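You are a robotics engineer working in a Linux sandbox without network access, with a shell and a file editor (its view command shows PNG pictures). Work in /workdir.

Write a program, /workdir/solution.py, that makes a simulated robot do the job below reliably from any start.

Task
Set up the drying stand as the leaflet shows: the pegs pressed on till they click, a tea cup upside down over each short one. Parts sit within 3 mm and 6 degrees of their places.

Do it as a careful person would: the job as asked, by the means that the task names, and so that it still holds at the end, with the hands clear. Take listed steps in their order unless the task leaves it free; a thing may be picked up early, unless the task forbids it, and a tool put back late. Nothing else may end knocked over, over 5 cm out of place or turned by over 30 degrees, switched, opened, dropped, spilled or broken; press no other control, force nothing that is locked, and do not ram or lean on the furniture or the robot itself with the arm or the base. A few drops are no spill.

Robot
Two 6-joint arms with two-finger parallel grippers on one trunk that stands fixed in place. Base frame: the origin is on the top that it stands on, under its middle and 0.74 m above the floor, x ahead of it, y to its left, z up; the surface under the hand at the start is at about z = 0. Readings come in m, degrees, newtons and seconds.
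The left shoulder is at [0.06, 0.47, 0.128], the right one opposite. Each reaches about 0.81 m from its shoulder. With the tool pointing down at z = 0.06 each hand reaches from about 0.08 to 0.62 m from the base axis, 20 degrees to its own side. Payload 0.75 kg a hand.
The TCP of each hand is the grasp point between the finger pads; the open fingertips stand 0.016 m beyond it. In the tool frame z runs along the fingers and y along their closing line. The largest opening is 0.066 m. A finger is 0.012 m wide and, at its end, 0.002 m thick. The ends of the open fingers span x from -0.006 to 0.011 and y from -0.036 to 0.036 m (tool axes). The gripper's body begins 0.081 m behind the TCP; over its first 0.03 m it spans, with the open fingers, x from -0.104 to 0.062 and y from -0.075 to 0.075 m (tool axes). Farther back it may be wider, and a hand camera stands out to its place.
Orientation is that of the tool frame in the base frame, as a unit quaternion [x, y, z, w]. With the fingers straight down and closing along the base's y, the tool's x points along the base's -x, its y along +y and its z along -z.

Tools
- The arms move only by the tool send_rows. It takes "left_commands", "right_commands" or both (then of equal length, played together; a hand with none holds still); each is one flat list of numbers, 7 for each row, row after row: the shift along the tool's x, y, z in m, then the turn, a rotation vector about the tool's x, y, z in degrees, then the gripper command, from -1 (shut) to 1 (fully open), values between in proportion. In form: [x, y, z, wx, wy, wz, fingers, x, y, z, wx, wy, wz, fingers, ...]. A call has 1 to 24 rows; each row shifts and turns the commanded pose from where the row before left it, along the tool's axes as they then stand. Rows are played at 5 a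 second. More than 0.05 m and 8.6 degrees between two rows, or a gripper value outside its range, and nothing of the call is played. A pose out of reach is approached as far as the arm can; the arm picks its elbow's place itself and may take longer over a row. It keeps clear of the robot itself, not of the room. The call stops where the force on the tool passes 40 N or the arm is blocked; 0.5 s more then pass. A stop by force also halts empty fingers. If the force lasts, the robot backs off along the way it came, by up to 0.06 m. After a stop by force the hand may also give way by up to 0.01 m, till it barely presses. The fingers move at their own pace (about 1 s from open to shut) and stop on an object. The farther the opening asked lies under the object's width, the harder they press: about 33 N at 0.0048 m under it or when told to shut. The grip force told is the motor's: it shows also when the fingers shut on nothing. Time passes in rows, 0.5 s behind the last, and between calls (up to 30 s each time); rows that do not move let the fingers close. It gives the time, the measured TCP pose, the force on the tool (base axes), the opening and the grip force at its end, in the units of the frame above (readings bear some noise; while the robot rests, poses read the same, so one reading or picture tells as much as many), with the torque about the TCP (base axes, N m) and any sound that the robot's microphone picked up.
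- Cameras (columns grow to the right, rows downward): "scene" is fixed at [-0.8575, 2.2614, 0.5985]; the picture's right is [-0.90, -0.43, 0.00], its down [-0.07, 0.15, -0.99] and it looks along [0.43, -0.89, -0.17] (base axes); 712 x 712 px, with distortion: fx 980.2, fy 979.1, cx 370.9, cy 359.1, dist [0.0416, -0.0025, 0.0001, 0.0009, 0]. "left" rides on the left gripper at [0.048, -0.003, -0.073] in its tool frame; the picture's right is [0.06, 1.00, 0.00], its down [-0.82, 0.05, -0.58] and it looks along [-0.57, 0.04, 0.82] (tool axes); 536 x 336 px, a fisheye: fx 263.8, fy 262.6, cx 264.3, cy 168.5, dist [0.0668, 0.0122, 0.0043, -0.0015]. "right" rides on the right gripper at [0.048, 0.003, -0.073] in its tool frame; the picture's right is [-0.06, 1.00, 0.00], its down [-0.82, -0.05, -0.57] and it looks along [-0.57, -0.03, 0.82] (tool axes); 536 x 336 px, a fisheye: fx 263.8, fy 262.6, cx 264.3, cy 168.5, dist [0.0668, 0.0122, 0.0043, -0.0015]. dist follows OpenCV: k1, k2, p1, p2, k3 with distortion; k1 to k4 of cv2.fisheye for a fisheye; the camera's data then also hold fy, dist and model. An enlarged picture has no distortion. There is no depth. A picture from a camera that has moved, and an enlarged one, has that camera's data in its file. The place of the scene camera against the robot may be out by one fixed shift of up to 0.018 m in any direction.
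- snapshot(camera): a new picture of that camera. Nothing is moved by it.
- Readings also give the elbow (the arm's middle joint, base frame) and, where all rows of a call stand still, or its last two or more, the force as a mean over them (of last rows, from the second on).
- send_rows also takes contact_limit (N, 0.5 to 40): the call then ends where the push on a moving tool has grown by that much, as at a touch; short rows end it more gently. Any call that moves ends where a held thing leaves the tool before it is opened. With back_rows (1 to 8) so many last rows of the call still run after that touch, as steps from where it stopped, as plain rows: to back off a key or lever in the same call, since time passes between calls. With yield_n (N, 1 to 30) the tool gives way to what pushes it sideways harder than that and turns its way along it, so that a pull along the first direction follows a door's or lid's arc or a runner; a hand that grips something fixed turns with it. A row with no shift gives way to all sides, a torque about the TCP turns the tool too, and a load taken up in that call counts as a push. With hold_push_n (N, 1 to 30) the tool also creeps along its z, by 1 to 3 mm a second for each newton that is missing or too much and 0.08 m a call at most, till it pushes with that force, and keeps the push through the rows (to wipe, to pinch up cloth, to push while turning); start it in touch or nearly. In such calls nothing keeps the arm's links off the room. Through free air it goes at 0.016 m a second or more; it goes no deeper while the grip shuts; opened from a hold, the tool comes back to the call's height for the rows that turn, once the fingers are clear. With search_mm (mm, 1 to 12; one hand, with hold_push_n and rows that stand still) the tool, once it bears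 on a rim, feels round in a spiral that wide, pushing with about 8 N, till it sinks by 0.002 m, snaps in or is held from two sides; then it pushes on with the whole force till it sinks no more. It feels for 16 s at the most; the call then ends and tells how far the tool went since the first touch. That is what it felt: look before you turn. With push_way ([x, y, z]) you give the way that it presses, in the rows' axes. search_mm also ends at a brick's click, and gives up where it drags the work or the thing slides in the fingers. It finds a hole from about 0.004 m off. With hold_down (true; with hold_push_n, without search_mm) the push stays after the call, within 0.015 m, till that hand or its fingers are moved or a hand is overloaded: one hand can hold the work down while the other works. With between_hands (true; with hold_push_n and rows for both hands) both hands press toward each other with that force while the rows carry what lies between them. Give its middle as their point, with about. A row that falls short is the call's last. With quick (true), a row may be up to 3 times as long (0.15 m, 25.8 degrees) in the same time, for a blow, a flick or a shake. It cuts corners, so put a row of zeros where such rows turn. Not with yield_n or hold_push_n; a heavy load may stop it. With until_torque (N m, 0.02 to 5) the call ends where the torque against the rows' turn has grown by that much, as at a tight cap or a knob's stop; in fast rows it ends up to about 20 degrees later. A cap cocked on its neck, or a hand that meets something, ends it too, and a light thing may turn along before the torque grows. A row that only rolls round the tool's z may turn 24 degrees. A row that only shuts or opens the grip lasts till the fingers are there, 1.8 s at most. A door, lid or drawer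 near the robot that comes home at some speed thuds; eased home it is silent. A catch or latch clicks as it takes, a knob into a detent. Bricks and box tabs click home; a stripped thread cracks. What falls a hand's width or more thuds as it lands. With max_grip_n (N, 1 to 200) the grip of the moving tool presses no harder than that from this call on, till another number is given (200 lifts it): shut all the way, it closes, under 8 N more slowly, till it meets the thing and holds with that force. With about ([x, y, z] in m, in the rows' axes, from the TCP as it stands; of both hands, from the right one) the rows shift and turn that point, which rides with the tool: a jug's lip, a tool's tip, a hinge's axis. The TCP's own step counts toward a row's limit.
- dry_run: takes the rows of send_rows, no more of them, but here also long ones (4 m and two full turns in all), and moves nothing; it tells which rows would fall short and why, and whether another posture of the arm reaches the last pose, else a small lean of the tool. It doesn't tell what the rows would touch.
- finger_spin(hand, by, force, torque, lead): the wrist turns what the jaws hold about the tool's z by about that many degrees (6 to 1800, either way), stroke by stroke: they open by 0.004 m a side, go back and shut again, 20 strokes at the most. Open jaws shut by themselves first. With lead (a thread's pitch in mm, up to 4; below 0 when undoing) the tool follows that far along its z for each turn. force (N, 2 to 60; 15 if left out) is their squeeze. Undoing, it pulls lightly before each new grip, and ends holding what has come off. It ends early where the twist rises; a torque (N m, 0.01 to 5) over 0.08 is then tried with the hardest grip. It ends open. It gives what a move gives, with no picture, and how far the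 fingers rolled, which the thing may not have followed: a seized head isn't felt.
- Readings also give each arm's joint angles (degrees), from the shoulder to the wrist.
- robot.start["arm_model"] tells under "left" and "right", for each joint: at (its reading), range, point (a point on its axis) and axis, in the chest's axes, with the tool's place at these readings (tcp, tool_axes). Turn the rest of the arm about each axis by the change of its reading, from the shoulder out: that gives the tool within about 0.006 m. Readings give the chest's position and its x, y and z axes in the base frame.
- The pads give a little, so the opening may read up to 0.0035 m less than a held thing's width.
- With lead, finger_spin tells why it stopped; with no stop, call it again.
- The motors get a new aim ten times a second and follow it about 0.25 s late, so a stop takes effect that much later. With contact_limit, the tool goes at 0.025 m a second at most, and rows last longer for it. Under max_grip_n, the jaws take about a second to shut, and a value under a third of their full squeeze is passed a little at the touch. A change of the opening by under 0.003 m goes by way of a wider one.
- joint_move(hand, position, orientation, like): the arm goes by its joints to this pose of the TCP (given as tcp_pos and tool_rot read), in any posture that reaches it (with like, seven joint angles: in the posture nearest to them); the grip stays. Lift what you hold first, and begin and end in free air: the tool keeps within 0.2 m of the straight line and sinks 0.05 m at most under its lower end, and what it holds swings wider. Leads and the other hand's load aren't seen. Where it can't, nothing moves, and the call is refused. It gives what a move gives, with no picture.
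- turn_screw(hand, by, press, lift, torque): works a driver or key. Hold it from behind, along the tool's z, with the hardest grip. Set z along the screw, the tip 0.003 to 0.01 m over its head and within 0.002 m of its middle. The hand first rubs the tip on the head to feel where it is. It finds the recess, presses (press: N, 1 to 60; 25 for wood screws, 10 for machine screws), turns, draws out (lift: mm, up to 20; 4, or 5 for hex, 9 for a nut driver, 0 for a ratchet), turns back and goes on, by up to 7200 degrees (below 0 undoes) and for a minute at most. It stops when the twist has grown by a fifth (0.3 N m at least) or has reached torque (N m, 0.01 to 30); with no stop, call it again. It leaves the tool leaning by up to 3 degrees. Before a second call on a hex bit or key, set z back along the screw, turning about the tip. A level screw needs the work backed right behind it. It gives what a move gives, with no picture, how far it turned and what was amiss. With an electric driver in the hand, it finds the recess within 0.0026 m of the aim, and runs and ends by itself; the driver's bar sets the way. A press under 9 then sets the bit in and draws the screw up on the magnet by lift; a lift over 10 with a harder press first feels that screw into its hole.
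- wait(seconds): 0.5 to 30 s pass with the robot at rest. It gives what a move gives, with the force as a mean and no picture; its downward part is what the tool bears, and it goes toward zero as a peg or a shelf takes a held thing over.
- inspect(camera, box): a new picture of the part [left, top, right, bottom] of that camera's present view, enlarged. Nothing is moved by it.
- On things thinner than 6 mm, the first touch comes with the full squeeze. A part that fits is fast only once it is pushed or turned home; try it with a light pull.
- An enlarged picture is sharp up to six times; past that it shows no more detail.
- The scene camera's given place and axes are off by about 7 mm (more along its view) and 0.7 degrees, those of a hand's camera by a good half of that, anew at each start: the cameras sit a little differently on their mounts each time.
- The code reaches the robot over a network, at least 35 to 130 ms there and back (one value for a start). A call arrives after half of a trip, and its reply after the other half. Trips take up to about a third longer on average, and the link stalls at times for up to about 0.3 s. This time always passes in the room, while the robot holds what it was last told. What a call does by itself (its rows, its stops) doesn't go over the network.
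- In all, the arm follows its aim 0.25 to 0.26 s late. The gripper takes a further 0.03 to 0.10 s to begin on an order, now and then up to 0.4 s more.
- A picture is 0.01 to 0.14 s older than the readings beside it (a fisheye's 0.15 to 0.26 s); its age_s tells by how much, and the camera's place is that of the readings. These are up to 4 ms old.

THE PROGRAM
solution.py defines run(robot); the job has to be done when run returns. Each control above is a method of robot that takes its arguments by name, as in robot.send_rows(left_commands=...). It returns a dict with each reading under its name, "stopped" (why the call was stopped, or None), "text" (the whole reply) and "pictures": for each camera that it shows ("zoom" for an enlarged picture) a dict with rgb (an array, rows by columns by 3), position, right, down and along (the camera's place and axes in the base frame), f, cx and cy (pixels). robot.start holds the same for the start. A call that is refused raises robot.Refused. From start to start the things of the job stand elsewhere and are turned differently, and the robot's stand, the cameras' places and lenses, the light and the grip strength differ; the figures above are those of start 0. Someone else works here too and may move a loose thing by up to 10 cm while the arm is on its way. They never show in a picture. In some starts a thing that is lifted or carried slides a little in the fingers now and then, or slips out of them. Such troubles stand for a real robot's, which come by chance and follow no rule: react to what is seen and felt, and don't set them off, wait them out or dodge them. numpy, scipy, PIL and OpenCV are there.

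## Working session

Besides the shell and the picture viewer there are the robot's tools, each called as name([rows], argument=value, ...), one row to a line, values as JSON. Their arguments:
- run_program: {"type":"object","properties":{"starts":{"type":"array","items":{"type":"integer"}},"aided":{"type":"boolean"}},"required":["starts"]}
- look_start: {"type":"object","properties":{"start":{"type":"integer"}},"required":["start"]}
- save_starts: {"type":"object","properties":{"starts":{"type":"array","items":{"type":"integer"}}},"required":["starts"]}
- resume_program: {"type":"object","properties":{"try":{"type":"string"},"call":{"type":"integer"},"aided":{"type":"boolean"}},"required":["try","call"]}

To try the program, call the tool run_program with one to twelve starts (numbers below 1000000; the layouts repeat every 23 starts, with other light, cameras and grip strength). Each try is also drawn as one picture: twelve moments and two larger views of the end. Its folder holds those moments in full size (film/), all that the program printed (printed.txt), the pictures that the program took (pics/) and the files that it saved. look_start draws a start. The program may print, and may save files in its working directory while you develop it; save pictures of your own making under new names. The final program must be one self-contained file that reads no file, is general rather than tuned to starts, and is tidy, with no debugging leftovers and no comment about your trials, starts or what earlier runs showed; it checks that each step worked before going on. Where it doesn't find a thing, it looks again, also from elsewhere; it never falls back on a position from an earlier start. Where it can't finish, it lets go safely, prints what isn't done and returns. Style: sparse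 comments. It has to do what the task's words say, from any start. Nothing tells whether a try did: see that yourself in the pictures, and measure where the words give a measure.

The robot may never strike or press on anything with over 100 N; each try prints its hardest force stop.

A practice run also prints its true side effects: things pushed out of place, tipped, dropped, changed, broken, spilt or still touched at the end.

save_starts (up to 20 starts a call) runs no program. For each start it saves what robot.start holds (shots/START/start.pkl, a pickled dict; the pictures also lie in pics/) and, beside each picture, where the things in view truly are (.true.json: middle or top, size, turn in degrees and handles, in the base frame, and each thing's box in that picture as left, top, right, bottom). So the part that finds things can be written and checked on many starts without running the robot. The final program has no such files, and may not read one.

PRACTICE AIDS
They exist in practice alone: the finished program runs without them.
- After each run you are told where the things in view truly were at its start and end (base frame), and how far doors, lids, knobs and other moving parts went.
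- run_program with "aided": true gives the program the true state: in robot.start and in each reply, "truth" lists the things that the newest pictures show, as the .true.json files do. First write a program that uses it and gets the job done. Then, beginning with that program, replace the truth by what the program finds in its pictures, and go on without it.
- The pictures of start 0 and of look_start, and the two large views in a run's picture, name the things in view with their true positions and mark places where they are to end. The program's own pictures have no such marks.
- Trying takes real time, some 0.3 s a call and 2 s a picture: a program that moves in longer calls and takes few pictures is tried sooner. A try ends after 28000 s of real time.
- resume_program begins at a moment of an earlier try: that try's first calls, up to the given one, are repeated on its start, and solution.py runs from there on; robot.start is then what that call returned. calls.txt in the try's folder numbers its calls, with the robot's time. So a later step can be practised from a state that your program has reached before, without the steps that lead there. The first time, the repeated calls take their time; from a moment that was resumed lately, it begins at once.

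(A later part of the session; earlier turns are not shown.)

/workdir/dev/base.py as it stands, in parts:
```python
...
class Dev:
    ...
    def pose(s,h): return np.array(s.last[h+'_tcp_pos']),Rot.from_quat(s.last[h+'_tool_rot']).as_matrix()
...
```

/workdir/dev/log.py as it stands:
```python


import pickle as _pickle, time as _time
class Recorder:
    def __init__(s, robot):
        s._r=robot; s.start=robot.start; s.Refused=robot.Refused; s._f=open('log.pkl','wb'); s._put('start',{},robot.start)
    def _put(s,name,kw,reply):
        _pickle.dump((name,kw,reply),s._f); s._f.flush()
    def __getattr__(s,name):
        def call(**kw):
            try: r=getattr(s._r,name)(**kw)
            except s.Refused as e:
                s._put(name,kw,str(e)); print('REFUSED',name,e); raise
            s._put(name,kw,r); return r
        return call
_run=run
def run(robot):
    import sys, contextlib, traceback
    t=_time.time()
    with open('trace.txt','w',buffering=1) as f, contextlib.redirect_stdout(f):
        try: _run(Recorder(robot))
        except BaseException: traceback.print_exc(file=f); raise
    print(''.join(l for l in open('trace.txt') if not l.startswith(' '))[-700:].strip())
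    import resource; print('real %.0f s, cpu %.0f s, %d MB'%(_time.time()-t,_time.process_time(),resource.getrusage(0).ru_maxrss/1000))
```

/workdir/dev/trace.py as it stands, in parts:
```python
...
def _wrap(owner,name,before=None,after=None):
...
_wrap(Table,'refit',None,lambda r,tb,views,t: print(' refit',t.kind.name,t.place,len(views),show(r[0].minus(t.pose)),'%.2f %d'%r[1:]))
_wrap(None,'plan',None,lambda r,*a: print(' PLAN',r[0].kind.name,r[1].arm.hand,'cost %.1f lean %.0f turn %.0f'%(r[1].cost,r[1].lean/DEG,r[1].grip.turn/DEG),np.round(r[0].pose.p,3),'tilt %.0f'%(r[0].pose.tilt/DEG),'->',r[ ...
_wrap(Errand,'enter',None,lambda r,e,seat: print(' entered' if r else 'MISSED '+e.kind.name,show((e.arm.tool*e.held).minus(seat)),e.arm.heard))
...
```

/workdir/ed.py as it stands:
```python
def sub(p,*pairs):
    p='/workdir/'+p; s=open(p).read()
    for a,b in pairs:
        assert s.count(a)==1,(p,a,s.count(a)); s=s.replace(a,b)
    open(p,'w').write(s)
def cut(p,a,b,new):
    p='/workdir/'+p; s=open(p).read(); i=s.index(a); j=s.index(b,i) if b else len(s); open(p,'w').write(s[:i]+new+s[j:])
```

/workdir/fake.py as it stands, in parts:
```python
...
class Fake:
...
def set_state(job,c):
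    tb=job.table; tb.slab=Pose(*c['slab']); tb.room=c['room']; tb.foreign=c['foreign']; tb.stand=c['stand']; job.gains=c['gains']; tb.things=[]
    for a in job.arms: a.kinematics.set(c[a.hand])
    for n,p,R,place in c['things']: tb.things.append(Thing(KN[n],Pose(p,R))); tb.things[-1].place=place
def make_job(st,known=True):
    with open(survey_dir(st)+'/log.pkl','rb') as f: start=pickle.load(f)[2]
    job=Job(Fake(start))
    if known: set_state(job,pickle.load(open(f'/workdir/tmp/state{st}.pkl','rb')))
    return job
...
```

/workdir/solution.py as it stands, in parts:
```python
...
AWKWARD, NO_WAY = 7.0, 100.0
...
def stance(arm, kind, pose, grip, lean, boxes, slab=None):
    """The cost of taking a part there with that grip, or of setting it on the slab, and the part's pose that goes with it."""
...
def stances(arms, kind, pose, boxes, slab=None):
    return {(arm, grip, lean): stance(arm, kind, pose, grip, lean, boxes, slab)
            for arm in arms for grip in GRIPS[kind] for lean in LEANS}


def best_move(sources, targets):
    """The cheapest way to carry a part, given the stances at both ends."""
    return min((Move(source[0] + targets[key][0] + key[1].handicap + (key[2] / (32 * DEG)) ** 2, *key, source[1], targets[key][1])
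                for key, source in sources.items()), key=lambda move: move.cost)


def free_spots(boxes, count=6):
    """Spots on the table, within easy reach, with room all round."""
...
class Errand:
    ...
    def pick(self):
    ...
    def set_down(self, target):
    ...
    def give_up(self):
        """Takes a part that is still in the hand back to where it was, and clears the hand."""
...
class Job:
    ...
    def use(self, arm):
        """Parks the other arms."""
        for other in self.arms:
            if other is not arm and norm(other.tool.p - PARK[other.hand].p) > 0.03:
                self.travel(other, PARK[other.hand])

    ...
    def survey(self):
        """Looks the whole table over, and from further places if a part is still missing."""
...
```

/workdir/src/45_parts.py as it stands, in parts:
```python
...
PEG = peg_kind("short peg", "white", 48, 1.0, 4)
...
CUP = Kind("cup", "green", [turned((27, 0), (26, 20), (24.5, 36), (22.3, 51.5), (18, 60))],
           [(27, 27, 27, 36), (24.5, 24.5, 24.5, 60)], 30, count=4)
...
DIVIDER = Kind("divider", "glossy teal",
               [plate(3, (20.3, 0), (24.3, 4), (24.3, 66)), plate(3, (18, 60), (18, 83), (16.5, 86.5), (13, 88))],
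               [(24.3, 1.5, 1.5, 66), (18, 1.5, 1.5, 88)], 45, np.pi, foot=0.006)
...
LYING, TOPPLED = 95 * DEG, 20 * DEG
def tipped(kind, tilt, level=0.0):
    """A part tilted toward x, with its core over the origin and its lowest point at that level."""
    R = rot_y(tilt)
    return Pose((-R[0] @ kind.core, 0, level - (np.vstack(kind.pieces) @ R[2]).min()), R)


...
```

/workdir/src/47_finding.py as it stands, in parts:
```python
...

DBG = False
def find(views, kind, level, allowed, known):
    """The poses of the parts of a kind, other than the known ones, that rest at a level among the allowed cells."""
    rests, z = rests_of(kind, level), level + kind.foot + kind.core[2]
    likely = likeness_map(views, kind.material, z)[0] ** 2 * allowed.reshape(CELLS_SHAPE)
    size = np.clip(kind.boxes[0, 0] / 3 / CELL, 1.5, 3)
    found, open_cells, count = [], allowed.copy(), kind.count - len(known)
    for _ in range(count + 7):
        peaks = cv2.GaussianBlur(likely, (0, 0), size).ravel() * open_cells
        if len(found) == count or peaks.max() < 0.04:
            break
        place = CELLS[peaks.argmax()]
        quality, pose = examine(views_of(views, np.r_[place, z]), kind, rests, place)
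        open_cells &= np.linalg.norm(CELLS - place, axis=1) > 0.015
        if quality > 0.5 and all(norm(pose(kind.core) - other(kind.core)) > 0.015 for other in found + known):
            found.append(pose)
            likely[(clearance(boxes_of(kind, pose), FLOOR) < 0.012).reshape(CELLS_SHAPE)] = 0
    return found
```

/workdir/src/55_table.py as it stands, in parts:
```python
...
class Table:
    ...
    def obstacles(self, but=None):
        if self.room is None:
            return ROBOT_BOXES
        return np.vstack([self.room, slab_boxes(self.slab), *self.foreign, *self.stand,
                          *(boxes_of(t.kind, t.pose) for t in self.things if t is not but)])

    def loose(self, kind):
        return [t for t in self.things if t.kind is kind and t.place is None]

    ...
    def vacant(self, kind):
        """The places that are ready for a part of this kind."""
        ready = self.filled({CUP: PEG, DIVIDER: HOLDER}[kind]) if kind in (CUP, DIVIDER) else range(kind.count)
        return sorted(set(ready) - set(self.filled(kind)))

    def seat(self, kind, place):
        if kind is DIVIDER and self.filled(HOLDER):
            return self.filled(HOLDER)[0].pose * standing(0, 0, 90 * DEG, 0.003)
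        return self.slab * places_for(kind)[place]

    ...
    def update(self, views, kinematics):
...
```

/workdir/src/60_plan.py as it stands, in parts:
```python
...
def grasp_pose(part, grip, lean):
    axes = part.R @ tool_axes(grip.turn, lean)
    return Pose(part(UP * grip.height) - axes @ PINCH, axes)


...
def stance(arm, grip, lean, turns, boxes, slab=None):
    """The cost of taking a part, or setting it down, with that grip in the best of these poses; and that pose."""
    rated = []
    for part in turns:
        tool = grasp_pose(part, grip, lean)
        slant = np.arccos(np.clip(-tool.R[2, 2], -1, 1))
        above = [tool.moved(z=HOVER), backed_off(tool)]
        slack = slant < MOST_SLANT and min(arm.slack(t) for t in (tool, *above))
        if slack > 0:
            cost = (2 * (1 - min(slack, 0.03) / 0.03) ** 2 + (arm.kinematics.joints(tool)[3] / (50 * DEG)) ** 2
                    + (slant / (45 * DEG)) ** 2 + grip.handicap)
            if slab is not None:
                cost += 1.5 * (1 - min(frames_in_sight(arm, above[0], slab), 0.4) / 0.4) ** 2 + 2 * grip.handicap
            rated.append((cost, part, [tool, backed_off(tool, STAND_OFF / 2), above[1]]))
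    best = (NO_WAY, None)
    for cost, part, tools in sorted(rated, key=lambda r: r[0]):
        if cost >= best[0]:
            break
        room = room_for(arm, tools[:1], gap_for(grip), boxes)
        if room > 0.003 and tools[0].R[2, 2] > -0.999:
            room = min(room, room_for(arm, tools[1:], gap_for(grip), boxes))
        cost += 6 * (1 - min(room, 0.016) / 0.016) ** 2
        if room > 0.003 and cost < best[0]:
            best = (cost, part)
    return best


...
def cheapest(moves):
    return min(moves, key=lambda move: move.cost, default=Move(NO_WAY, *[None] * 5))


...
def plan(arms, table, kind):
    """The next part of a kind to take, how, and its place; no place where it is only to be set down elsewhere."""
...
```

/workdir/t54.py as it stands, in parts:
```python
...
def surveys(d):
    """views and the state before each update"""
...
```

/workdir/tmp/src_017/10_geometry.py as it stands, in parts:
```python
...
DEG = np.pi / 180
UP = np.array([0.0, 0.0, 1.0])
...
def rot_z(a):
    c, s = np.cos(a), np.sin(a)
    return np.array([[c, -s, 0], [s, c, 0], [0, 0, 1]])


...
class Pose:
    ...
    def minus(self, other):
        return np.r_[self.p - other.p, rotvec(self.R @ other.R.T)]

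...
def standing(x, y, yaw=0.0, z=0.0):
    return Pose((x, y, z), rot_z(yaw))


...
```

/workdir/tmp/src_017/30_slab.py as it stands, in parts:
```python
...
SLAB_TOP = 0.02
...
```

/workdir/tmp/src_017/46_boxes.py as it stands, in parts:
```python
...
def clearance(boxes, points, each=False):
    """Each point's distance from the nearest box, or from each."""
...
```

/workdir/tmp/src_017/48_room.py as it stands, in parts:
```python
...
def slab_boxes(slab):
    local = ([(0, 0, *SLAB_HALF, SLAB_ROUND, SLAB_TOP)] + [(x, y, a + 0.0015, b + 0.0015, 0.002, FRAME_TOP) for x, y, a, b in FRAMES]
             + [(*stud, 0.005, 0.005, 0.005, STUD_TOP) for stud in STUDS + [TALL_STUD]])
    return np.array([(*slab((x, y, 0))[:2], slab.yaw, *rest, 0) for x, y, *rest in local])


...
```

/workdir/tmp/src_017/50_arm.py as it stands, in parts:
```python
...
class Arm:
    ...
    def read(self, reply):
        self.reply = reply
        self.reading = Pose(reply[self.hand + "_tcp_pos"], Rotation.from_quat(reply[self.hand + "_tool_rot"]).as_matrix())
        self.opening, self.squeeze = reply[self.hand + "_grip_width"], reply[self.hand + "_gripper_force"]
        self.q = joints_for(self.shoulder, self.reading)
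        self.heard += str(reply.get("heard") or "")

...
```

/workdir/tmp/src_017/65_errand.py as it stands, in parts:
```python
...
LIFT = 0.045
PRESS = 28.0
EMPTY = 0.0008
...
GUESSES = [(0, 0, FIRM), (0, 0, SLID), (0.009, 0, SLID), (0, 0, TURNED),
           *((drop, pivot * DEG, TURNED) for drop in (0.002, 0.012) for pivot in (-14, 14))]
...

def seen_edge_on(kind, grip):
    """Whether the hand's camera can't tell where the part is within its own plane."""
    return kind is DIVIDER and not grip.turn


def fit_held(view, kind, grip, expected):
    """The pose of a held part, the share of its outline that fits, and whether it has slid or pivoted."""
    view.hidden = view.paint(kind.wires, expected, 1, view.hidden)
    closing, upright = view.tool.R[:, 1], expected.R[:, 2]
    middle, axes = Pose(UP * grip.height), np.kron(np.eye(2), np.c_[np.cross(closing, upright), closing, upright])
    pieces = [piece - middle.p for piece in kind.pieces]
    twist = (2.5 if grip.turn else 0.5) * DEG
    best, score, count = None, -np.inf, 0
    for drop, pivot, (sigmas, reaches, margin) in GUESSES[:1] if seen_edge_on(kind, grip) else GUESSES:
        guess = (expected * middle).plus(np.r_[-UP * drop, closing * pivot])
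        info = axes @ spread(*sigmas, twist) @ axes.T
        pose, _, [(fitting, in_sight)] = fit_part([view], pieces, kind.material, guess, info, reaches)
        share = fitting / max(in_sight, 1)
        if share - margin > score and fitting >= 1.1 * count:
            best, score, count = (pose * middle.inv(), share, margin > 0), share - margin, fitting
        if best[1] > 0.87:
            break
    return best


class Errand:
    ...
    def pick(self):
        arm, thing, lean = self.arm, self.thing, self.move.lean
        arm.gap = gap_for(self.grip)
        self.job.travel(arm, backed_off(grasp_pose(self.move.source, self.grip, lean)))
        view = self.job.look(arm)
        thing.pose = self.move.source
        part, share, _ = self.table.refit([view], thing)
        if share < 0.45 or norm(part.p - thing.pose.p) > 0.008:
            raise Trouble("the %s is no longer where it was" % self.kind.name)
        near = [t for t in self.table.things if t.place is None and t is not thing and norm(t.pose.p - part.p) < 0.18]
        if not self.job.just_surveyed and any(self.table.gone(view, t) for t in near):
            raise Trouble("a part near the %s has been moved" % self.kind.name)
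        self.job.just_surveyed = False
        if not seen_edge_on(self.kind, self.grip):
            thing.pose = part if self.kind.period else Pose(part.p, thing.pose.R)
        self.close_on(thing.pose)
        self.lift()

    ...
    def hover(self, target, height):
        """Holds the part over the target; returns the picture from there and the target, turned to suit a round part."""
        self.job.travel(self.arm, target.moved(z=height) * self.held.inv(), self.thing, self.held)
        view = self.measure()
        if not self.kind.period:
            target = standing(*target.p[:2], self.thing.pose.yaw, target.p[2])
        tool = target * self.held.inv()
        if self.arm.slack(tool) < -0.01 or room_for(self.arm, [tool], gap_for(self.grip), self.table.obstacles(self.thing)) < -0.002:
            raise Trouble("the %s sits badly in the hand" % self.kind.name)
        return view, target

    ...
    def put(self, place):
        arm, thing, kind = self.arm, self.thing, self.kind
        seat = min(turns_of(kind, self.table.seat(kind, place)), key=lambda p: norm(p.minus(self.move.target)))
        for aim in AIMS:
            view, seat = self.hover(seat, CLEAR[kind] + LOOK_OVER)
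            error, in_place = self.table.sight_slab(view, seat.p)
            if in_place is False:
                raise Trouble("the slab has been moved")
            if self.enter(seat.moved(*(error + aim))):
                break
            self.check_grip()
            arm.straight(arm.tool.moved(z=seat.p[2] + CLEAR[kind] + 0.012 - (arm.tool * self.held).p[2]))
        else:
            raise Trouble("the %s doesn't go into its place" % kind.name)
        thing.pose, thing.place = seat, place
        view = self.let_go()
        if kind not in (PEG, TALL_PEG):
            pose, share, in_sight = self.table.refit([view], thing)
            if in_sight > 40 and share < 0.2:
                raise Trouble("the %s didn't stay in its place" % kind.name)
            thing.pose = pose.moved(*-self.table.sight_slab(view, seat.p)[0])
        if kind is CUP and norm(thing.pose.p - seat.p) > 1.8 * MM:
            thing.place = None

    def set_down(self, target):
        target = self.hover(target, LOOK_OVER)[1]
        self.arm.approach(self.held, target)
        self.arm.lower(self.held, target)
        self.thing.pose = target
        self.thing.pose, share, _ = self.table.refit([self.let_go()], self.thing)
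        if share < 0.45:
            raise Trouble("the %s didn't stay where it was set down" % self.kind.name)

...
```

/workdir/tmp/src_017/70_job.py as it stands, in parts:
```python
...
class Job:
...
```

```bash
cd /workdir; sed -i 's/+ 2 \* grip.handicap/+ 3 * grip.handicap/' src/60_plan.py; for r in 016_start78 016_start80 016_start77 017_start89; do echo == $r; grep -E "PLAN hoop|MISSED hoop|inhand|entered|Looking" runs/$r/trace.txt | awk '/PLAN hoop/{p=1} p' | cut -c1-150 | head -34; done
```

```text
== 016_start78
 PLAN hoop left cost 1.4 lean 24 turn 90 [ 0.262  0.182 -0.   ] tilt 0 -> 0 [ 0.33  -0.089  0.02 ] 316.8
 inhand [-0.5 -0.6  0.4  0.6 -0.6  3.5] [(115/126)] 0.0489
MISSED hoop [ 0.8 -3.3  7.7 -0.7 -0.3 -0.1] 
 inhand [-0.3 -0.3  0.1  0.1  0.3  2.6] [(81/125 116/125)] 0.0489
 entered [-0.8  0.5  0.6 -0.1  0.1  0.3] 
 PLAN hoop left cost 0.5 lean -15 turn 90 [ 0.33   0.083 -0.   ] tilt 0 -> 1 [ 0.329 -0.053  0.02 ] 640.1
 inhand [-0.2  0.1 -0.1 -0.3  0.3  0. ] [(109/110)] 0.0491
 entered [ 0.2 -1.1  0.1 -0.1 -0.1 -0. ] 
 PLAN hoop left cost 0.2 lean 12 turn 90 [ 0.446  0.213 -0.   ] tilt 0 -> 2 [ 0.328 -0.017  0.02 ] 670.6
 inhand [ 0.5 -0.1  0.6  0.2 -0.   0.1] [(87/124 87/125 87/126 87/126 48/112 88/126 88/126 88/126)] 0.0491
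 entered [-0.6  1.6  1.   0.6  0.6  0.2] 
 PLAN hoop left cost 0.2 lean 12 turn 90 [ 0.435  0.268 -0.   ] tilt 0 -> 3 [0.327 0.019 0.02 ] 698.8
 inhand [ 0.9 -0.5  0.3  0.7  0.3  2.5] [(78/125 83/125 85/126 85/125 49/119 86/126 35/123 85/126)] 0.049
MISSED hoop [-0.8  1.4  5.7  0.3  0.2  0.6] 
 inhand [-0.1 -0.  -0.2  0.  -0.   0.4] [(80/125 87/126 87/126 88/126 42/113 88/125 87/126 88/125)] 0.049
MISSED hoop [ 0.5 -0.1  7.  -0.5 -0.2  0.4] 
 inhand [ 0.3  0.  -0.  -0.   0.2 -0.6] [(76/125 80/125 79/125 90/126 49/120 87/125 39/124 87/126)] 0.049
MISSED hoop [ 0.8 -1.3  9.1 -0.8 -0.5  0. ] 
 inhand [-0.3 -0.   0.  -0.  -0.2  0.4] [(79/125 81/125 85/124 87/126 45/112 81/125 86/125 88/126)] 0.049
MISSED hoop [-0.8  0.4  6.2 -0.5  0.   0.5] 
 inhand [ 0.2 -0.  -0.   0.1  0.1  0.1] [(81/125 86/125 86/125 89/126 49/119 88/125 36/124 88/125)] 0.049
MISSED hoop [-0.  -0.9  9.4 -0.6 -0.1 -0.2] 
 inhand [-0.2  0.2  0.9 -0.4 -0.4  0.4] [(84/126 87/125 87/125 88/125 42/104 87/125 87/125 69/125)] 0.049
 entered [-0.6 -0.1  0.3 -0.1  0.4  0.6] 
 inhand [-0.5 -0.2  6.5 -0.1  0.3 -0.6] [(44/112 107/114)] 0.0555
 entered [-0.1 -0.6  0.1 -0.   0.2 -0.2] 
 inhand [-0.7  0.  -0.5 -0.5  0.2 -0.4] [(41/53)] 0.0022
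 entered [ 0.6 -0.9  0.9 -0.7 -0.2  0.5] 
 inhand [-0.5 -0.3  0.3 -0.   0.   0. ] [(85/113 87/114 83/118 87/115 75/111 87/117 75/111 46/135)] 0.0169
 entered [-0.2 -0.6 -0.2 -0.5  0.4  0. ] snap
== 016_start80
 PLAN hoop right cost 0.2 lean 12 turn 90 [ 0.322  0.021 -0.   ] tilt 0 -> 0 [ 0.345 -0.188  0.02 ] 969.6
 inhand [ 0.2  0.3 -0.  -0.4  0.6 -0.2] [(107/125 100/124 102/124 102/126 107/126 108/126 106/126 109/126)] 0.0492
 entered [ 0.2  0.6  0.1 -0.1 -0.2  0. ] 
 PLAN hoop right cost 5.9 lean 35 turn 90 [ 0.33   0.128 -0.   ] tilt 0 -> 1 [ 0.342 -0.152  0.02 ] 1049.5
 inhand [ 0.3 -0.5  0.4  0.5 -0.4  3.3] [(115/127)] 0.0491
MISSED hoop [ 0.5  1.7  5.6  0.4 -0.2  0.7] 
 inhand [-0.1 -0.   0.1  0.  -0.1  0.2] [(116/126)] 0.0491
MISSED hoop [ 0.5  1.3  5.9  0.2 -0.5  0.5] 
 inhand [ 0.3  0.1 -0.2 -0.1  0.2 -0.2] [(108/126 112/127 116/128 121/127 120/126 122/128 120/126 0/85)] 0.0491
MISSED hoop [-0.2  1.9  5.9  0.4 -0.6  0.3] 
 inhand [ 0.   0.  -0.1 -0.   0.  -0.1] [(105/126 108/127 108/128 119/127 119/126 120/127 119/126 0/85)] 0.0491
MISSED hoop [-1.1  0.9  6.6  0.3 -0.3  0.4] 
 inhand [-0.3 -0.1  0.4  0.2 -0.1  0.3] [(118/126)] 0.0491
MISSED hoop [ 0.7  1.9  6.   0.4 -0.2  0.3] 
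 inhand [-0.  -0.  -0.2  0.1  0.1  0.5] [(124/126)] 0.0491
MISSED hoop [ 0.6  0.   5.9  0.2 -0.2  0.2] 
 inhand [ 0.1  0.  -0.1 -0.1  0.  -0.2] [(119/126)] 0.0491
MISSED hoop [ 1.1  2.1  5.7  0.6 -0.2  0.6] 
Looking again: the hoop doesn't go into its place
 PLAN hoop right cost 5.9 lean 35 turn 90 [ 0.332  0.13  -0.   ] tilt 0 -> 1 [ 0.342 -0.152  0.02 ] 1337.5
 inhand [ 0.3 -0.5  0.9  0.6 -0.6  3.8] [(118/126)] 0.0488
 entered [-0.2  0.2  0.3 -0.3  0.3  1.6] 
 PLAN hoop left cost 2.7 lean 35 turn 90 [ 0.441  0.048 -0.   ] tilt 0 -> 2 [ 0.34  -0.116  0.02 ] 1372.1
 inhand [-0.7  0.2  0.6 -0.4 -0.4  0.1] [(127/127)] 0.0494
 entered [ 0.4 -0.2 -0.9  0.2 -0.1 -0.3] 
 PLAN hoop left cost 2.5 lean -15 turn 0 [ 0.354  0.194 -0.   ] tilt 0 -> None [0.16 0.04 0.  ] 1461.0
 inhand [-0.4  0.1  0.1 -0.3 -0.3 -0.2] [(65/65)] 0.0035
 PLAN hoop right cost 0.0 lean 0 turn 90 [ 0.16   0.039 -0.   ] tilt 0 -> 3 [ 0.338 -0.08   0.02 ] 1430.8
 inhand [ 0.2  0.3  0.8 -0.4 -0.7 -0.2] [(107/116)] 0.0493
 entered [-0.2  0.1 -0.5  0.3  0.2 -0.2] 
 inhand [ 0.7  0.4 -0.2  0.7 -0.1 -0.1] [(88/111 89/111 89/111 94/111 88/110 94/111 56/110 95/112)] 0.0551
 entered [-0.4 -1.7  0.5 -0.3  0.4 -0.1] 
 inhand [ 0.1  0.3  0.1  0.2 -0.   0. ] [(52/64)] 0.002
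 entered [-1.1  0.1  0.6 -0.2  1.  -0.3] 
== 016_start77
 PLAN hoop left cost 1.1 lean -15 turn 90 [0.407 0.299 0.   ] tilt 0 -> 0 [ 0.348 -0.05   0.02 ] 183.8
 inhand [-0.3 -0.1 -0.1  0.2  0.2  0.2] [(109/109)] 0.049
 entered [ 1.4  0.3 -0.1  0.1  0.2 -0.1] 
 PLAN hoop left cost 0.3 lean -15 turn 90 [0.351 0.18  0.   ] tilt 0 -> 1 [ 0.349 -0.014  0.02 ] 475.0
 inhand [-0.1 -0.1  0.   0.2  0.2  0. ] [(98/106)] 0.0492
 entered [-0.5  1.5 -0.3  0.3  0.2  0. ] 
 PLAN hoop left cost 0.2 lean 12 turn 90 [0.259 0.185 0.   ] tilt 0 -> 2 [0.349 0.022 0.02 ] 507.0
 inhand [-0.4 -0.2 -0.1  0.2 -0.1  0.1] [(90/125 92/126 91/126 91/126 50/122 90/124 90/124 0/140)] 0.049
MISSED hoop [-0.1 -0.1  5.3  0.1  0.1 -0.1] 
 inhand [-0.1  0.2  0.7 -0.2 -0.3 -0.2] [(89/125 88/126 88/126 88/126 49/115 85/125 87/124 68/125)] 0.049
MISSED hoop [-0.4 -0.4  4.3 -0.4 -0.2  0.1] 
 inhand [ 0.2 -0.2 -0.6  0.2  0.2 -0. ] [(86/125 86/126 87/126 86/125 50/120 86/125 85/125 48/124)] 0.049
MISSED hoop [-1.1 -0.5  5.5 -0.4 -0.1 -0.3] 
 inhand [-0.1 -0.1 -0.2  0.1  0.1 -0.1] [(91/126 92/126 91/126 91/126 49/121 94/125 90/124 66/125)] 0.049
 entered [-0.2  0.3  0.2  0.   0.1  0.1] 
 PLAN hoop left cost 0.0 lean 0 turn 90 [0.468 0.14  0.   ] tilt 0 -> 3 [0.35  0.058 0.02 ] 574.1
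 inhand [ 0.  -0.3 -0.3  0.5  0.  -0.3] [(82/120 82/120 82/120 82/120 41/92 82/121 82/120 81/120)] 0.049
 entered [-0.4  0.1  0.3  0.3  0.4  0.2] 
 inhand [-0.2  0.4  0.6  0.2  0.1 -0.2] [(87/111 84/111 83/111 85/110 71/109 86/110 71/110 86/111)] 0.0551
 entered [-0.3 -0.5  0.1  0.3 -0.3 -0. ] 
 inhand [-0.6  0.5  0.2 -0.3 -0.1  0. ] [(47/50)] 0.002
 entered [ 0.  -0.4  0.4 -0.2  0.5 -0.3] 
 inhand [-0.9  0.4  0.1  0.5 -0.   0. ] [(78/103 79/107 77/107 72/104 73/102 80/115 68/101 37/119)] 0.0168
 entered [-0.3  0.6  0.  -0.3  0.2  0. ] snap
== 017_start89
 PLAN hoop right cost 4.1 lean 12 turn 90 [0.292 0.046 0.   ] tilt 0 -> 0 [ 0.308 -0.149  0.02 ] 464.9
 inhand [ 0.4  0.6  0.1 -0.5  0.2 -0.1] [(120/126)] 0.0494
MISSED hoop [ 0.3  0.5  5.8 -0.1  0.1 -0.1] 
 inhand [ 0.  -0.1 -0.1  0.   0.1  0. ] [(122/126)] 0.0494
 entered [-0.5 -0.1 -0.  -0.3  0.1  0.2] 
 PLAN hoop left cost 1.3 lean -28 turn 90 [0.455 0.09  0.   ] tilt 0 -> 1 [ 0.306 -0.113  0.02 ] 221.4
 inhand [-1.2  0.  -0.7  0.5 -0.6 -1.1] [(53/56)] 0.0492
 entered [-0.7  1.  -0.8  0.3  0.2  0.4] 
 PLAN hoop left cost 1.0 lean -15 turn 90 [0.41  0.179 0.   ] tilt 0 -> 2 [ 0.303 -0.077  0.02 ] 546.7
 inhand [-0.8  0.2 -0.4 -0.1  0.2 -0.1] [(106/108)] 0.0493
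MISSED hoop [ 0.2 -1.   5.5 -0.2  0.3 -0.1] 
 inhand [-0.3 -0.1  0.1  0.1 -0.6 -0.1] [(100/108)] 0.0493
MISSED hoop [ 0.9 -1.6  5.9 -0.5  0.   0.3] 
 inhand [-2.1  0.1  0.1 -0.1  0.5  0.5] [(94/109 105/108)] 0.0493
 entered [-1.4 -1.9  0.5 -0.2 -0.1 -0.2] 
 PLAN hoop left cost 0.9 lean -15 turn 90 [0.235 0.166 0.   ] tilt 0 -> 3 [ 0.301 -0.041  0.02 ] 608.0
 inhand [-0.8  0.1 -0.2  0.  -0.3 -0.2] [(98/106)] 0.0495
 entered [-0.2  0.5 -0.5  0.2  0.1  0.1] 
 inhand [ 0.1  0.5  0.2  0.1  0.6 -0. ] [(86/111 82/111 82/111 87/111 64/108 86/111 63/108 88/111)] 0.0551
 entered [-0.5 -0.6  0.6  0.1 -0.1 -0.2] 
 inhand [ 0.1  0.1  0.8 -0.3 -0.2 -0.6] [(104/104)] 0.0348
 entered [-0.9 -1.4  0.6 -0.8  1.   0.1] 
 inhand [ 0.3 -0.1  0.2 -0.4 -0.3 -0.1] [(64/73)] 0.0169
 entered [-0.8 -0.7 -0.1 -0.4  0.4  0.6] snap
```

```bash
cd /workdir; cat > tmp/e3.py <<'EOF'
from ed import *
sub('src/65_errand.py',
('PRESS = 28.0','PRESS = 22.0'),
('''GUESSES[:1] if seen_edge_on(kind, grip) else GUESSES''','''GUESSES[:1] if grip.width < 0.01 else GUESSES'''),
('''def seen_edge_on(kind, grip):
    """Whether the hand's camera can't tell where the part is within its own plane."""
    return kind is DIVIDER and not grip.turn


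''',''),
('''        if not seen_edge_on(self.kind, self.grip):
            thing.pose = part if self.kind.period else Pose(part.p, thing.pose.R)
''','''        if self.kind is not DIVIDER or self.grip.turn:  # seen edge on, the divider's outline tells too little
            thing.pose = part if self.kind.period or part.tilt > TOPPLED else Pose(part.p, thing.pose.R)
'''),
('''            target = standing(*target.p[:2], self.thing.pose.yaw, target.p[2])
''','''            target = Pose(target.p, rot_z(self.thing.pose.minus(target)[5]) @ target.R)
'''),
('''in_sight > 40 and share < 0.2''','''in_sight > 40 and share < 0.12'''),
('''        self.thing.pose = target
        self.thing.pose, share''','''        self.thing.pose = target if target.tilt > TOPPLED else standing(*target.p[:2], target.yaw)
        self.thing.pose, share'''),
)
EOF
PYTHONPATH=. python tmp/e3.py; export OMP_NUM_THREADS=1 OPENBLAS_NUM_THREADS=1
cat > t57.py <<'EOF'
exec(open('t54.py').read().split("if __name__=='__main__':\n  rows")[0])
def desc(thing,m,place):
    t0=grasp_pose(m.source,m.grip,m.lean); t1=grasp_pose(m.target,m.grip,m.lean)
    return '%s tilt %.0f %s %s cost %.1f rel %.0f slant %.0f->%.0f h %.0f to %s tilt %.0f place %s'%(thing.kind.name,thing.pose.tilt/DEG,thing.pose(CUP.core).round(2),m.arm.hand,m.cost,m.lean/DEG,np.degrees(np.arccos(-t0.R[2,2])),np.degrees(np.arccos(-t1.R[2,2])),m.grip.height*1e3,m.target.p.round(2),m.target.tilt/DEG,place)
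def play(job,quiet=False):
    out=[]
    for i in range(9):
        if not job.table.vacant(CUP): return out,True
        t=time.process_time()
        try: thing,m,place=plan(job.arms,job.table,CUP)
        except Trouble as e: out.append(str(e)); return out,False
        if place is None or thing.pose.tilt>0.1 or not quiet: out.append(desc(thing,m,place)+' %.0fs'%(time.process_time()-t))
        thing.place=place; thing.pose=m.target if m.target.tilt>TOPPLED else standing(*m.target.p[:2],m.target.yaw,0 if place is None else m.target.p[2])
    return out,False
if __name__=='__main__':
  for a in sys.argv[1:]:
    d,k=a.split(':'); S,start=surveys('runs/'+d); V,st,t,n=S[int(k)]; V=V()[:24]
    job=Job(Fake(start)); set_state(job,st); tb=job.table
    tb.update(V,{a.hand:a.kinematics for a in job.arms})
    print(a); print('\n'.join(play(job)[0]))
EOF
python t57.py 016_start80:1 017_start92:1
```

```text
016_start80:1
cup tilt 64 [ 0.5  -0.21  0.04] right cost 5.0 rel 35 slant 29->35 h 27 to [ 0.43 -0.16  0.02] tilt 0 place 1 4s
cup tilt 0 [ 0.34 -0.51  0.03] right cost 0.0 rel 0 slant 0->0 h 27 to [ 0.44 -0.24  0.02] tilt 0 place 2 2s
cup tilt 0 [ 0.31 -0.42  0.03] right cost 0.0 rel 0 slant 0->0 h 27 to [ 0.44 -0.32  0.02] tilt 0 place 3 1s
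017_start92:1
cup tilt 0 [ 0.44 -0.4   0.03] right cost 0.0 rel 0 slant 0->0 h 27 to [ 0.42 -0.11  0.02] tilt 0 place 1 3s
cup tilt 0 [ 0.48 -0.49  0.03] right cost 0.0 rel 0 slant 0->0 h 27 to [ 0.43 -0.19  0.02] tilt 0 place 2 2s
cup tilt 96 [ 0.41 -0.36  0.02] right cost 10.3 rel 100 slant 4->5 h 27 to [ 0.31 -0.5   0.03] tilt 95 place None 7s
cup tilt 95 [ 0.34 -0.5   0.03] right cost 4.0 rel 55 slant 40->55 h 27 to [ 0.43 -0.27  0.02] tilt 0 place 3 1s
```

```bash
cd /workdir; export OMP_NUM_THREADS=1 OPENBLAS_NUM_THREADS=1
cat > t58.py <<'EOF'
exec(open('t57.py').read().split("if __name__=='__main__':\n  for a")[0])
ok=0;n=0
for seed in map(int,sys.argv[1:]):
    rng=np.random.default_rng(seed); st=seed%23; job=make_job(st); tb=job.table
    for i,t in enumerate(tb.loose(PEG)): t.place=i; t.pose=tb.seat(PEG,i)
    k=rng.integers(0,4); cups=tb.loose(CUP); rng.shuffle(cups)
    for i in range(k): cups[i].place=i; cups[i].pose=tb.seat(CUP,i)
    c=cups[k]; a,b=c.pose.p[:2].copy(),tb.seat(CUP,k).p[:2]; boxes=tb.obstacles(c); tilt=rng.choice([95,95,95,180])*DEG
    for _ in range(3000):
        p=a+(b-a)*rng.random()+rng.normal(0,0.06,2); level=SLAB_TOP if rng.random()<0.3 else 0
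        pose=standing(*p,rng.random()*6.28)*tipped(CUP,tilt,level); pts=pose(CUP.pieces[0])
        if level and clearance(slab_boxes(tb.slab)[:1],np.r_[p,0][None])[0]>-0.01: continue
        if clearance(boxes,pts+UP*0.001).min()>0: break
    c.pose=pose; out,good=play(job,True); ok+=good; n+=1
    print(seed,'OK' if good else 'FAIL','k',k,'level',level,pose(CUP.core).round(2)); print('   '+'\n   '.join(out),flush=True)
print(ok,n)
EOF
(python t58.py $(seq 0 19) > tmp/f1.txt 2>&1 &  python t58.py $(seq 20 39) > tmp/f2.txt 2>&1; wait); cat tmp/f1.txt tmp/f2.txt | sed 's/cup tilt//; s/place//; s/slant//' 
```

```text
0 OK k 3 level 0 [ 0.31 -0.49  0.03]
    95 [ 0.31 -0.49  0.03] right cost 4.6 rel 55  40->55 h 27 to [ 0.43 -0.27  0.02] tilt 0  3 1s
1 OK k 1 level 0 [ 0.5  -0.41  0.03]
    95 [ 0.5  -0.41  0.03] right cost 5.6 rel -60  38->44 h 27 to [ 0.27 -0.38  0.01] tilt 16  None 4s
2 OK k 3 level 0 [ 0.26 -0.19  0.03]
    95 [ 0.26 -0.19  0.03] right cost 4.4 rel 70  25->54 h 27 to [ 0.35 -0.38  0.01] tilt 16  None 3s
3 OK k 3 level 0 [ 0.38 -0.31  0.03]
    95 [ 0.38 -0.31  0.03] right cost 5.2 rel -60  38->44 h 27 to [ 0.33 -0.36  0.01] tilt 16  None 3s
4 OK k 2 level 0 [ 0.38 -0.42  0.03]
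    180 [ 0.38 -0.42  0.03] right cost 12.3 rel 140  40->45 h 27 to [ 0.47 -0.49  0.03] tilt 95  None 14s
    95 [ 0.46 -0.46  0.03] right cost 4.9 rel 70  25->54 h 27 to [ 0.15 -0.28  0.01] tilt 16  None 5s
5 OK k 2 level 0 [ 0.53 -0.43  0.03]
    95 [ 0.53 -0.43  0.03] right cost 10.7 rel -120  25->25 h 27 to [ 0.17 -0.23  0.03] tilt 95  None 11s
    95 [ 0.16 -0.26  0.03] right cost 8.6 rel -70  25->54 h 38 to [ 0.16 -0.25  0.01] tilt 16  None 3s
6 OK k 1 level 0 [ 0.44 -0.22  0.03]
    95 [ 0.44 -0.22  0.03] right cost 11.1 rel -70  29->54 h 38 to [ 0.27 -0.38  0.01] tilt 16  None 2s
7 OK k 3 level 0.02 [ 0.38 -0.31  0.05]
    95 [ 0.38 -0.31  0.05] right cost 10.7 rel -70  25->54 h 38 to [ 0.2  -0.29  0.01] tilt 16  None 4s
8 FAIL k 2 level 0.02 [ 0.4  -0.21  0.05]
   there is no way to take the cup
9 OK k 1 level 0 [ 0.29 -0.4   0.03]
    95 [ 0.29 -0.4   0.03] right cost 2.8 rel -40  55->40 h 27 to [ 0.18 -0.18  0.  ] tilt 0  None 3s
10 OK k 3 level 0 [ 0.4  -0.31  0.03]
    180 [ 0.4  -0.31  0.03] right cost 13.2 rel -130  50->35 h 27 to [ 0.43 -0.5   0.03] tilt 95  None 13s
    95 [ 0.4  -0.5   0.03] right cost 8.9 rel -70  25->54 h 38 to [ 0.31 -0.38  0.01] tilt 16  None 2s
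11 OK k 0 level 0.02 [ 0.37 -0.33  0.05]
    95 [ 0.37 -0.33  0.05] right cost 5.6 rel 70  25->54 h 27 to [ 0.17 -0.26  0.01] tilt 16  None 8s
12 OK k 2 level 0 [ 0.42 -0.44  0.03]
    95 [ 0.42 -0.44  0.03] right cost 6.0 rel 55  40->55 h 27 to [ 0.41 -0.2   0.02] tilt 0  3 1s
13 OK k 3 level 0 [ 0.61 -0.42  0.03]
    180 [ 0.61 -0.42  0.03] right cost 13.1 rel 140  40->45 h 27 to [ 0.19 -0.21  0.03] tilt 95  None 13s
    95 [ 0.16 -0.22  0.03] right cost 7.3 rel 55  40->55 h 27 to [ 0.44 -0.31  0.02] tilt 0  3 5s
14 OK k 0 level 0 [ 0.46 -0.38  0.03]
    95 [ 0.46 -0.38  0.03] right cost 9.5 rel -70  29->54 h 38 to [ 0.33 -0.5   0.01] tilt 16  None 2s
15 OK k 3 level 0 [ 0.4  -0.32  0.03]
    95 [ 0.4  -0.32  0.03] right cost 4.5 rel -60  35->44 h 27 to [ 0.25 -0.32  0.01] tilt 16  None 5s
16 OK k 2 level 0 [ 0.44 -0.56  0.03]
    180 [ 0.44 -0.56  0.03] right cost 12.8 rel -210  30->55 h 27 to [ 0.33 -0.41  0.03] tilt 95  None 13s
    95 [ 0.3  -0.4   0.03] right cost 4.6 rel 70  25->54 h 27 to [ 0.31 -0.4   0.01] tilt 16  None 6s
17 OK k 2 level 0 [ 0.27 -0.33  0.03]
    95 [ 0.27 -0.33  0.03] right cost 4.6 rel 70  25->54 h 27 to [ 0.35 -0.36  0.01] tilt 16  None 5s
18 OK k 3 level 0 [ 0.46 -0.36  0.03]
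    95 [ 0.46 -0.36  0.03] right cost 4.4 rel 70  25->54 h 27 to [ 0.3  -0.41  0.01] tilt 16  None 3s
19 OK k 2 level 0 [ 0.58 -0.47  0.03]
    95 [ 0.58 -0.47  0.03] right cost 6.5 rel 55  40->55 h 27 to [ 0.42 -0.19  0.02] tilt 0  3 1s
19 20
20 OK k 3 level 0 [ 0.24 -0.44  0.03]
    180 [ 0.24 -0.44  0.03] right cost 12.0 rel 140  40->45 h 27 to [ 0.15 -0.23  0.03] tilt 95  None 10s
    95 [ 0.16 -0.26  0.03] right cost 4.6 rel -60  35->44 h 27 to [ 0.29 -0.44  0.01] tilt 16  None 5s
21 OK k 1 level 0 [ 0.43 -0.39  0.03]
    95 [ 0.43 -0.39  0.03] right cost 10.0 rel -90  5->5 h 27 to [ 0.21 -0.03  0.03] tilt 95  None 11s
    95 [ 0.2  -0.06  0.03] right cost 4.3 rel 70  25->54 h 27 to [ 0.36 -0.41  0.01] tilt 16  None 5s
22 OK k 3 level 0 [ 0.5  -0.41  0.03]
    180 [ 0.5  -0.41  0.03] right cost 12.4 rel 140  40->45 h 27 to [ 0.33 -0.43  0.03] tilt 95  None 14s
    95 [ 0.32 -0.46  0.03] right cost 5.6 rel 55  40->55 h 27 to [ 0.44 -0.23  0.02] tilt 0  3 1s
23 OK k 0 level 0.02 [ 0.32 -0.27  0.05]
    95 [ 0.32 -0.27  0.05] right cost 6.4 rel -60  35->44 h 27 to [ 0.22 -0.21  0.01] tilt 16  None 9s
24 OK k 1 level 0 [ 0.28 -0.42  0.03]
    95 [ 0.28 -0.42  0.03] right cost 5.6 rel -60  38->44 h 27 to [ 0.27 -0.38  0.01] tilt 16  None 2s
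25 OK k 2 level 0 [ 0.48 -0.36  0.03]
    95 [ 0.48 -0.36  0.03] right cost 5.0 rel -60  35->44 h 27 to [ 0.29 -0.48  0.01] tilt 16  None 2s
26 FAIL k 3 level 0 [ 0.51 -0.29  0.03]
   there is no way to take the cup
27 OK k 0 level 0 [ 0.44 -0.37  0.03]
    180 [ 0.44 -0.37  0.03] right cost 14.6 rel -210  30->55 h 27 to [ 0.13 -0.27  0.03] tilt 95  None 11s
    95 [ 0.16 -0.28  0.03] right cost 4.5 rel -60  35->44 h 27 to [ 0.46 -0.47  0.01] tilt 16  None 4s
28 FAIL k 2 level 0 [ 0.49 -0.19  0.03]
   there is no way to take the cup
29 OK k 3 level 0 [ 0.38 -0.29  0.03]
    95 [ 0.38 -0.29  0.03] right cost 4.1 rel -60  35->44 h 27 to [ 0.27 -0.38  0.01] tilt 16  None 6s
30 OK k 0 level 0.02 [ 0.38 -0.32  0.05]
    95 [ 0.38 -0.32  0.05] right cost 6.2 rel 70  29->54 h 27 to [ 0.2  -0.29  0.01] tilt 16  None 6s
31 OK k 2 level 0 [ 0.31 -0.34  0.03]
    95 [ 0.31 -0.34  0.03] right cost 5.8 rel -60  35->44 h 27 to [ 0.33 -0.34  0.01] tilt 16  None 4s
32 OK k 3 level 0 [ 0.33 -0.46  0.03]
    95 [ 0.33 -0.46  0.03] right cost 10.0 rel -100  5->5 h 27 to [ 0.41 -0.37  0.03] tilt 95  None 11s
    95 [ 0.38 -0.38  0.03] right cost 4.3 rel 70  25->54 h 27 to [ 0.18 -0.27  0.01] tilt 16  None 4s
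33 OK k 3 level 0 [ 0.43 -0.34  0.03]
    180 [ 0.43 -0.34  0.03] right cost 12.9 rel 140  40->45 h 27 to [ 0.41 -0.53  0.03] tilt 95  None 15s
    95 [ 0.4  -0.5   0.03] right cost 5.3 rel 55  40->55 h 27 to [ 0.42 -0.24  0.02] tilt 0  3 1s
34 OK k 0 level 0 [ 0.26 -0.28  0.03]
    95 [ 0.26 -0.28  0.03] right cost 6.7 rel 55  40->55 h 27 to [ 0.44 -0.32  0.02] tilt 0  3 1s
35 OK k 0 level 0.02 [ 0.44 -0.01  0.05]
    180 [ 0.44 -0.01  0.05] left cost 14.2 rel 140  40->45 h 27 to [ 0.2  -0.11  0.03] tilt 95  None 16s
    95 [ 0.2  -0.14  0.03] right cost 6.4 rel -60  38->44 h 27 to [ 0.29 -0.5   0.01] tilt 16  None 2s
36 OK k 1 level 0 [ 0.54 -0.45  0.03]
    95 [ 0.54 -0.45  0.03] right cost 10.7 rel 120  25->25 h 27 to [ 0.37 -0.46  0.03] tilt 95  None 8s
    95 [ 0.4  -0.46  0.03] right cost 3.8 rel 55  40->55 h 27 to [ 0.44 -0.31  0.02] tilt 0  3 0s
37 OK k 0 level 0 [ 0.28 -0.57  0.03]
    95 [ 0.28 -0.57  0.03] right cost 10.0 rel -100  5->5 h 27 to [0.25 0.01 0.03] tilt 95  None 12s
    95 [ 0.24 -0.02  0.03] right cost 4.3 rel 70  25->54 h 27 to [ 0.32 -0.51  0.01] tilt 16  None 4s
38 OK k 0 level 0 [ 0.45 -0.32  0.03]
    95 [ 0.45 -0.32  0.03] right cost 5.2 rel 55  40->55 h 27 to [ 0.42 -0.18  0.02] tilt 0  3 1s
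39 OK k 3 level 0 [ 0.41 -0.45  0.03]
    180 [ 0.41 -0.45  0.03] right cost 12.5 rel 140  40->45 h 27 to [ 0.33 -0.41  0.03] tilt 95  None 13s
    95 [ 0.3  -0.4   0.03] right cost 4.6 rel 70  25->54 h 27 to [ 0.31 -0.4   0.01] tilt 16  None 5s
18 20
```

```bash
cd /workdir; cat > dev/topple.py <<'EOF'


ORDER = (PEG, CUP)
def _topple(job, thing, tilt, rng, drop=0.0):
    boxes=job.table.obstacles(thing)
    sources=stances(job.arms,CUP,thing.pose,boxes,leans=np.arange(-210,211,10)*DEG); sources={k:s for k,s in sources.items() if s[0]<6}
    spots=[s for s in free_spots(boxes,8) if s[1]<0.05]
    best=cheapest([])
    for _ in range(12):
        spot=spots[rng.integers(len(spots))]; yaw=rng.random()*6.28
        turns=[standing(*spot,yaw,drop)*tipped(CUP,s*tilt) for s in (1,-1)]
        move=best_move(sources,{k:stance(*k,turns,boxes) for k in sources})
        best=cheapest([best,move])
        if best.cost<8: break
    print('TOPPLE %.0f cost %.1f'%(tilt/DEG,best.cost), '' if best.cost>=NO_WAY else np.round(best.target(CUP.core),3))
    if best.cost>=NO_WAY: return
    job.use(best.arm); e=Errand(job,thing,best)
    try: e.pick(); e.set_down(best.target)
    except Trouble as t:
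        print('topple trouble',t); e.give_up(); return False
    return True
_work=Job.work
def _twork(job):
    job.survey(); rng=np.random.default_rng(int(abs(job.table.slab.p[0])*1e6))
    cups=job.table.loose(CUP)[:3]
    for i,c in enumerate(cups):
        job.just_surveyed=True
        ok=_topple(job,c,(70,95,95)[i]*DEG,rng,0.02*(i==1))
        if i==2 and ok: job.just_surveyed=True; _topple(job,c,170*DEG,rng)
    for c in cups: job.table.things.remove(c)
    _work(job)
Job.work=_twork
EOF
sed -i 's/^DBG = False$//; /if DBG: print/d' src/47_finding.py; python - <<'EOF'
p='/workdir/src/47_finding.py'; s=open(p).read().replace('\n\n\n\ndef find','\n\n\ndef find'); open(p,'w').write(s)
EOF
cat >> dev/trace.py <<'EOF'
_wrap(None,'examine',None,lambda r,views,kind,rests,place: r[0]>0.3 and kind is CUP and print(' examine %.2f'%r[0],np.round(r[1](kind.core),3),'tilt %.0f'%(r[1].tilt/DEG)))
EOF
sed -i "s/'->',r\[2\],np.round(r\[1\].target.p,3),/'->',r[2],np.round(r[1].target.p,3),'%.0f'%(r[1].target.tilt\/DEG),/" dev/trace.py
cat build.py; python build.py dev/topple.py dev/trace.py dev/log.py; python -c "import ast;ast.parse(open('solution.py').read())"
```

```text
import glob,sys
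parts=[open(f).read() for f in sorted(glob.glob('/workdir/src/*.py'))]
parts+=[open(f).read() for f in sys.argv[1:]]
open('/workdir/solution.py','w').write(''.join(parts).rstrip()+'\n')
```

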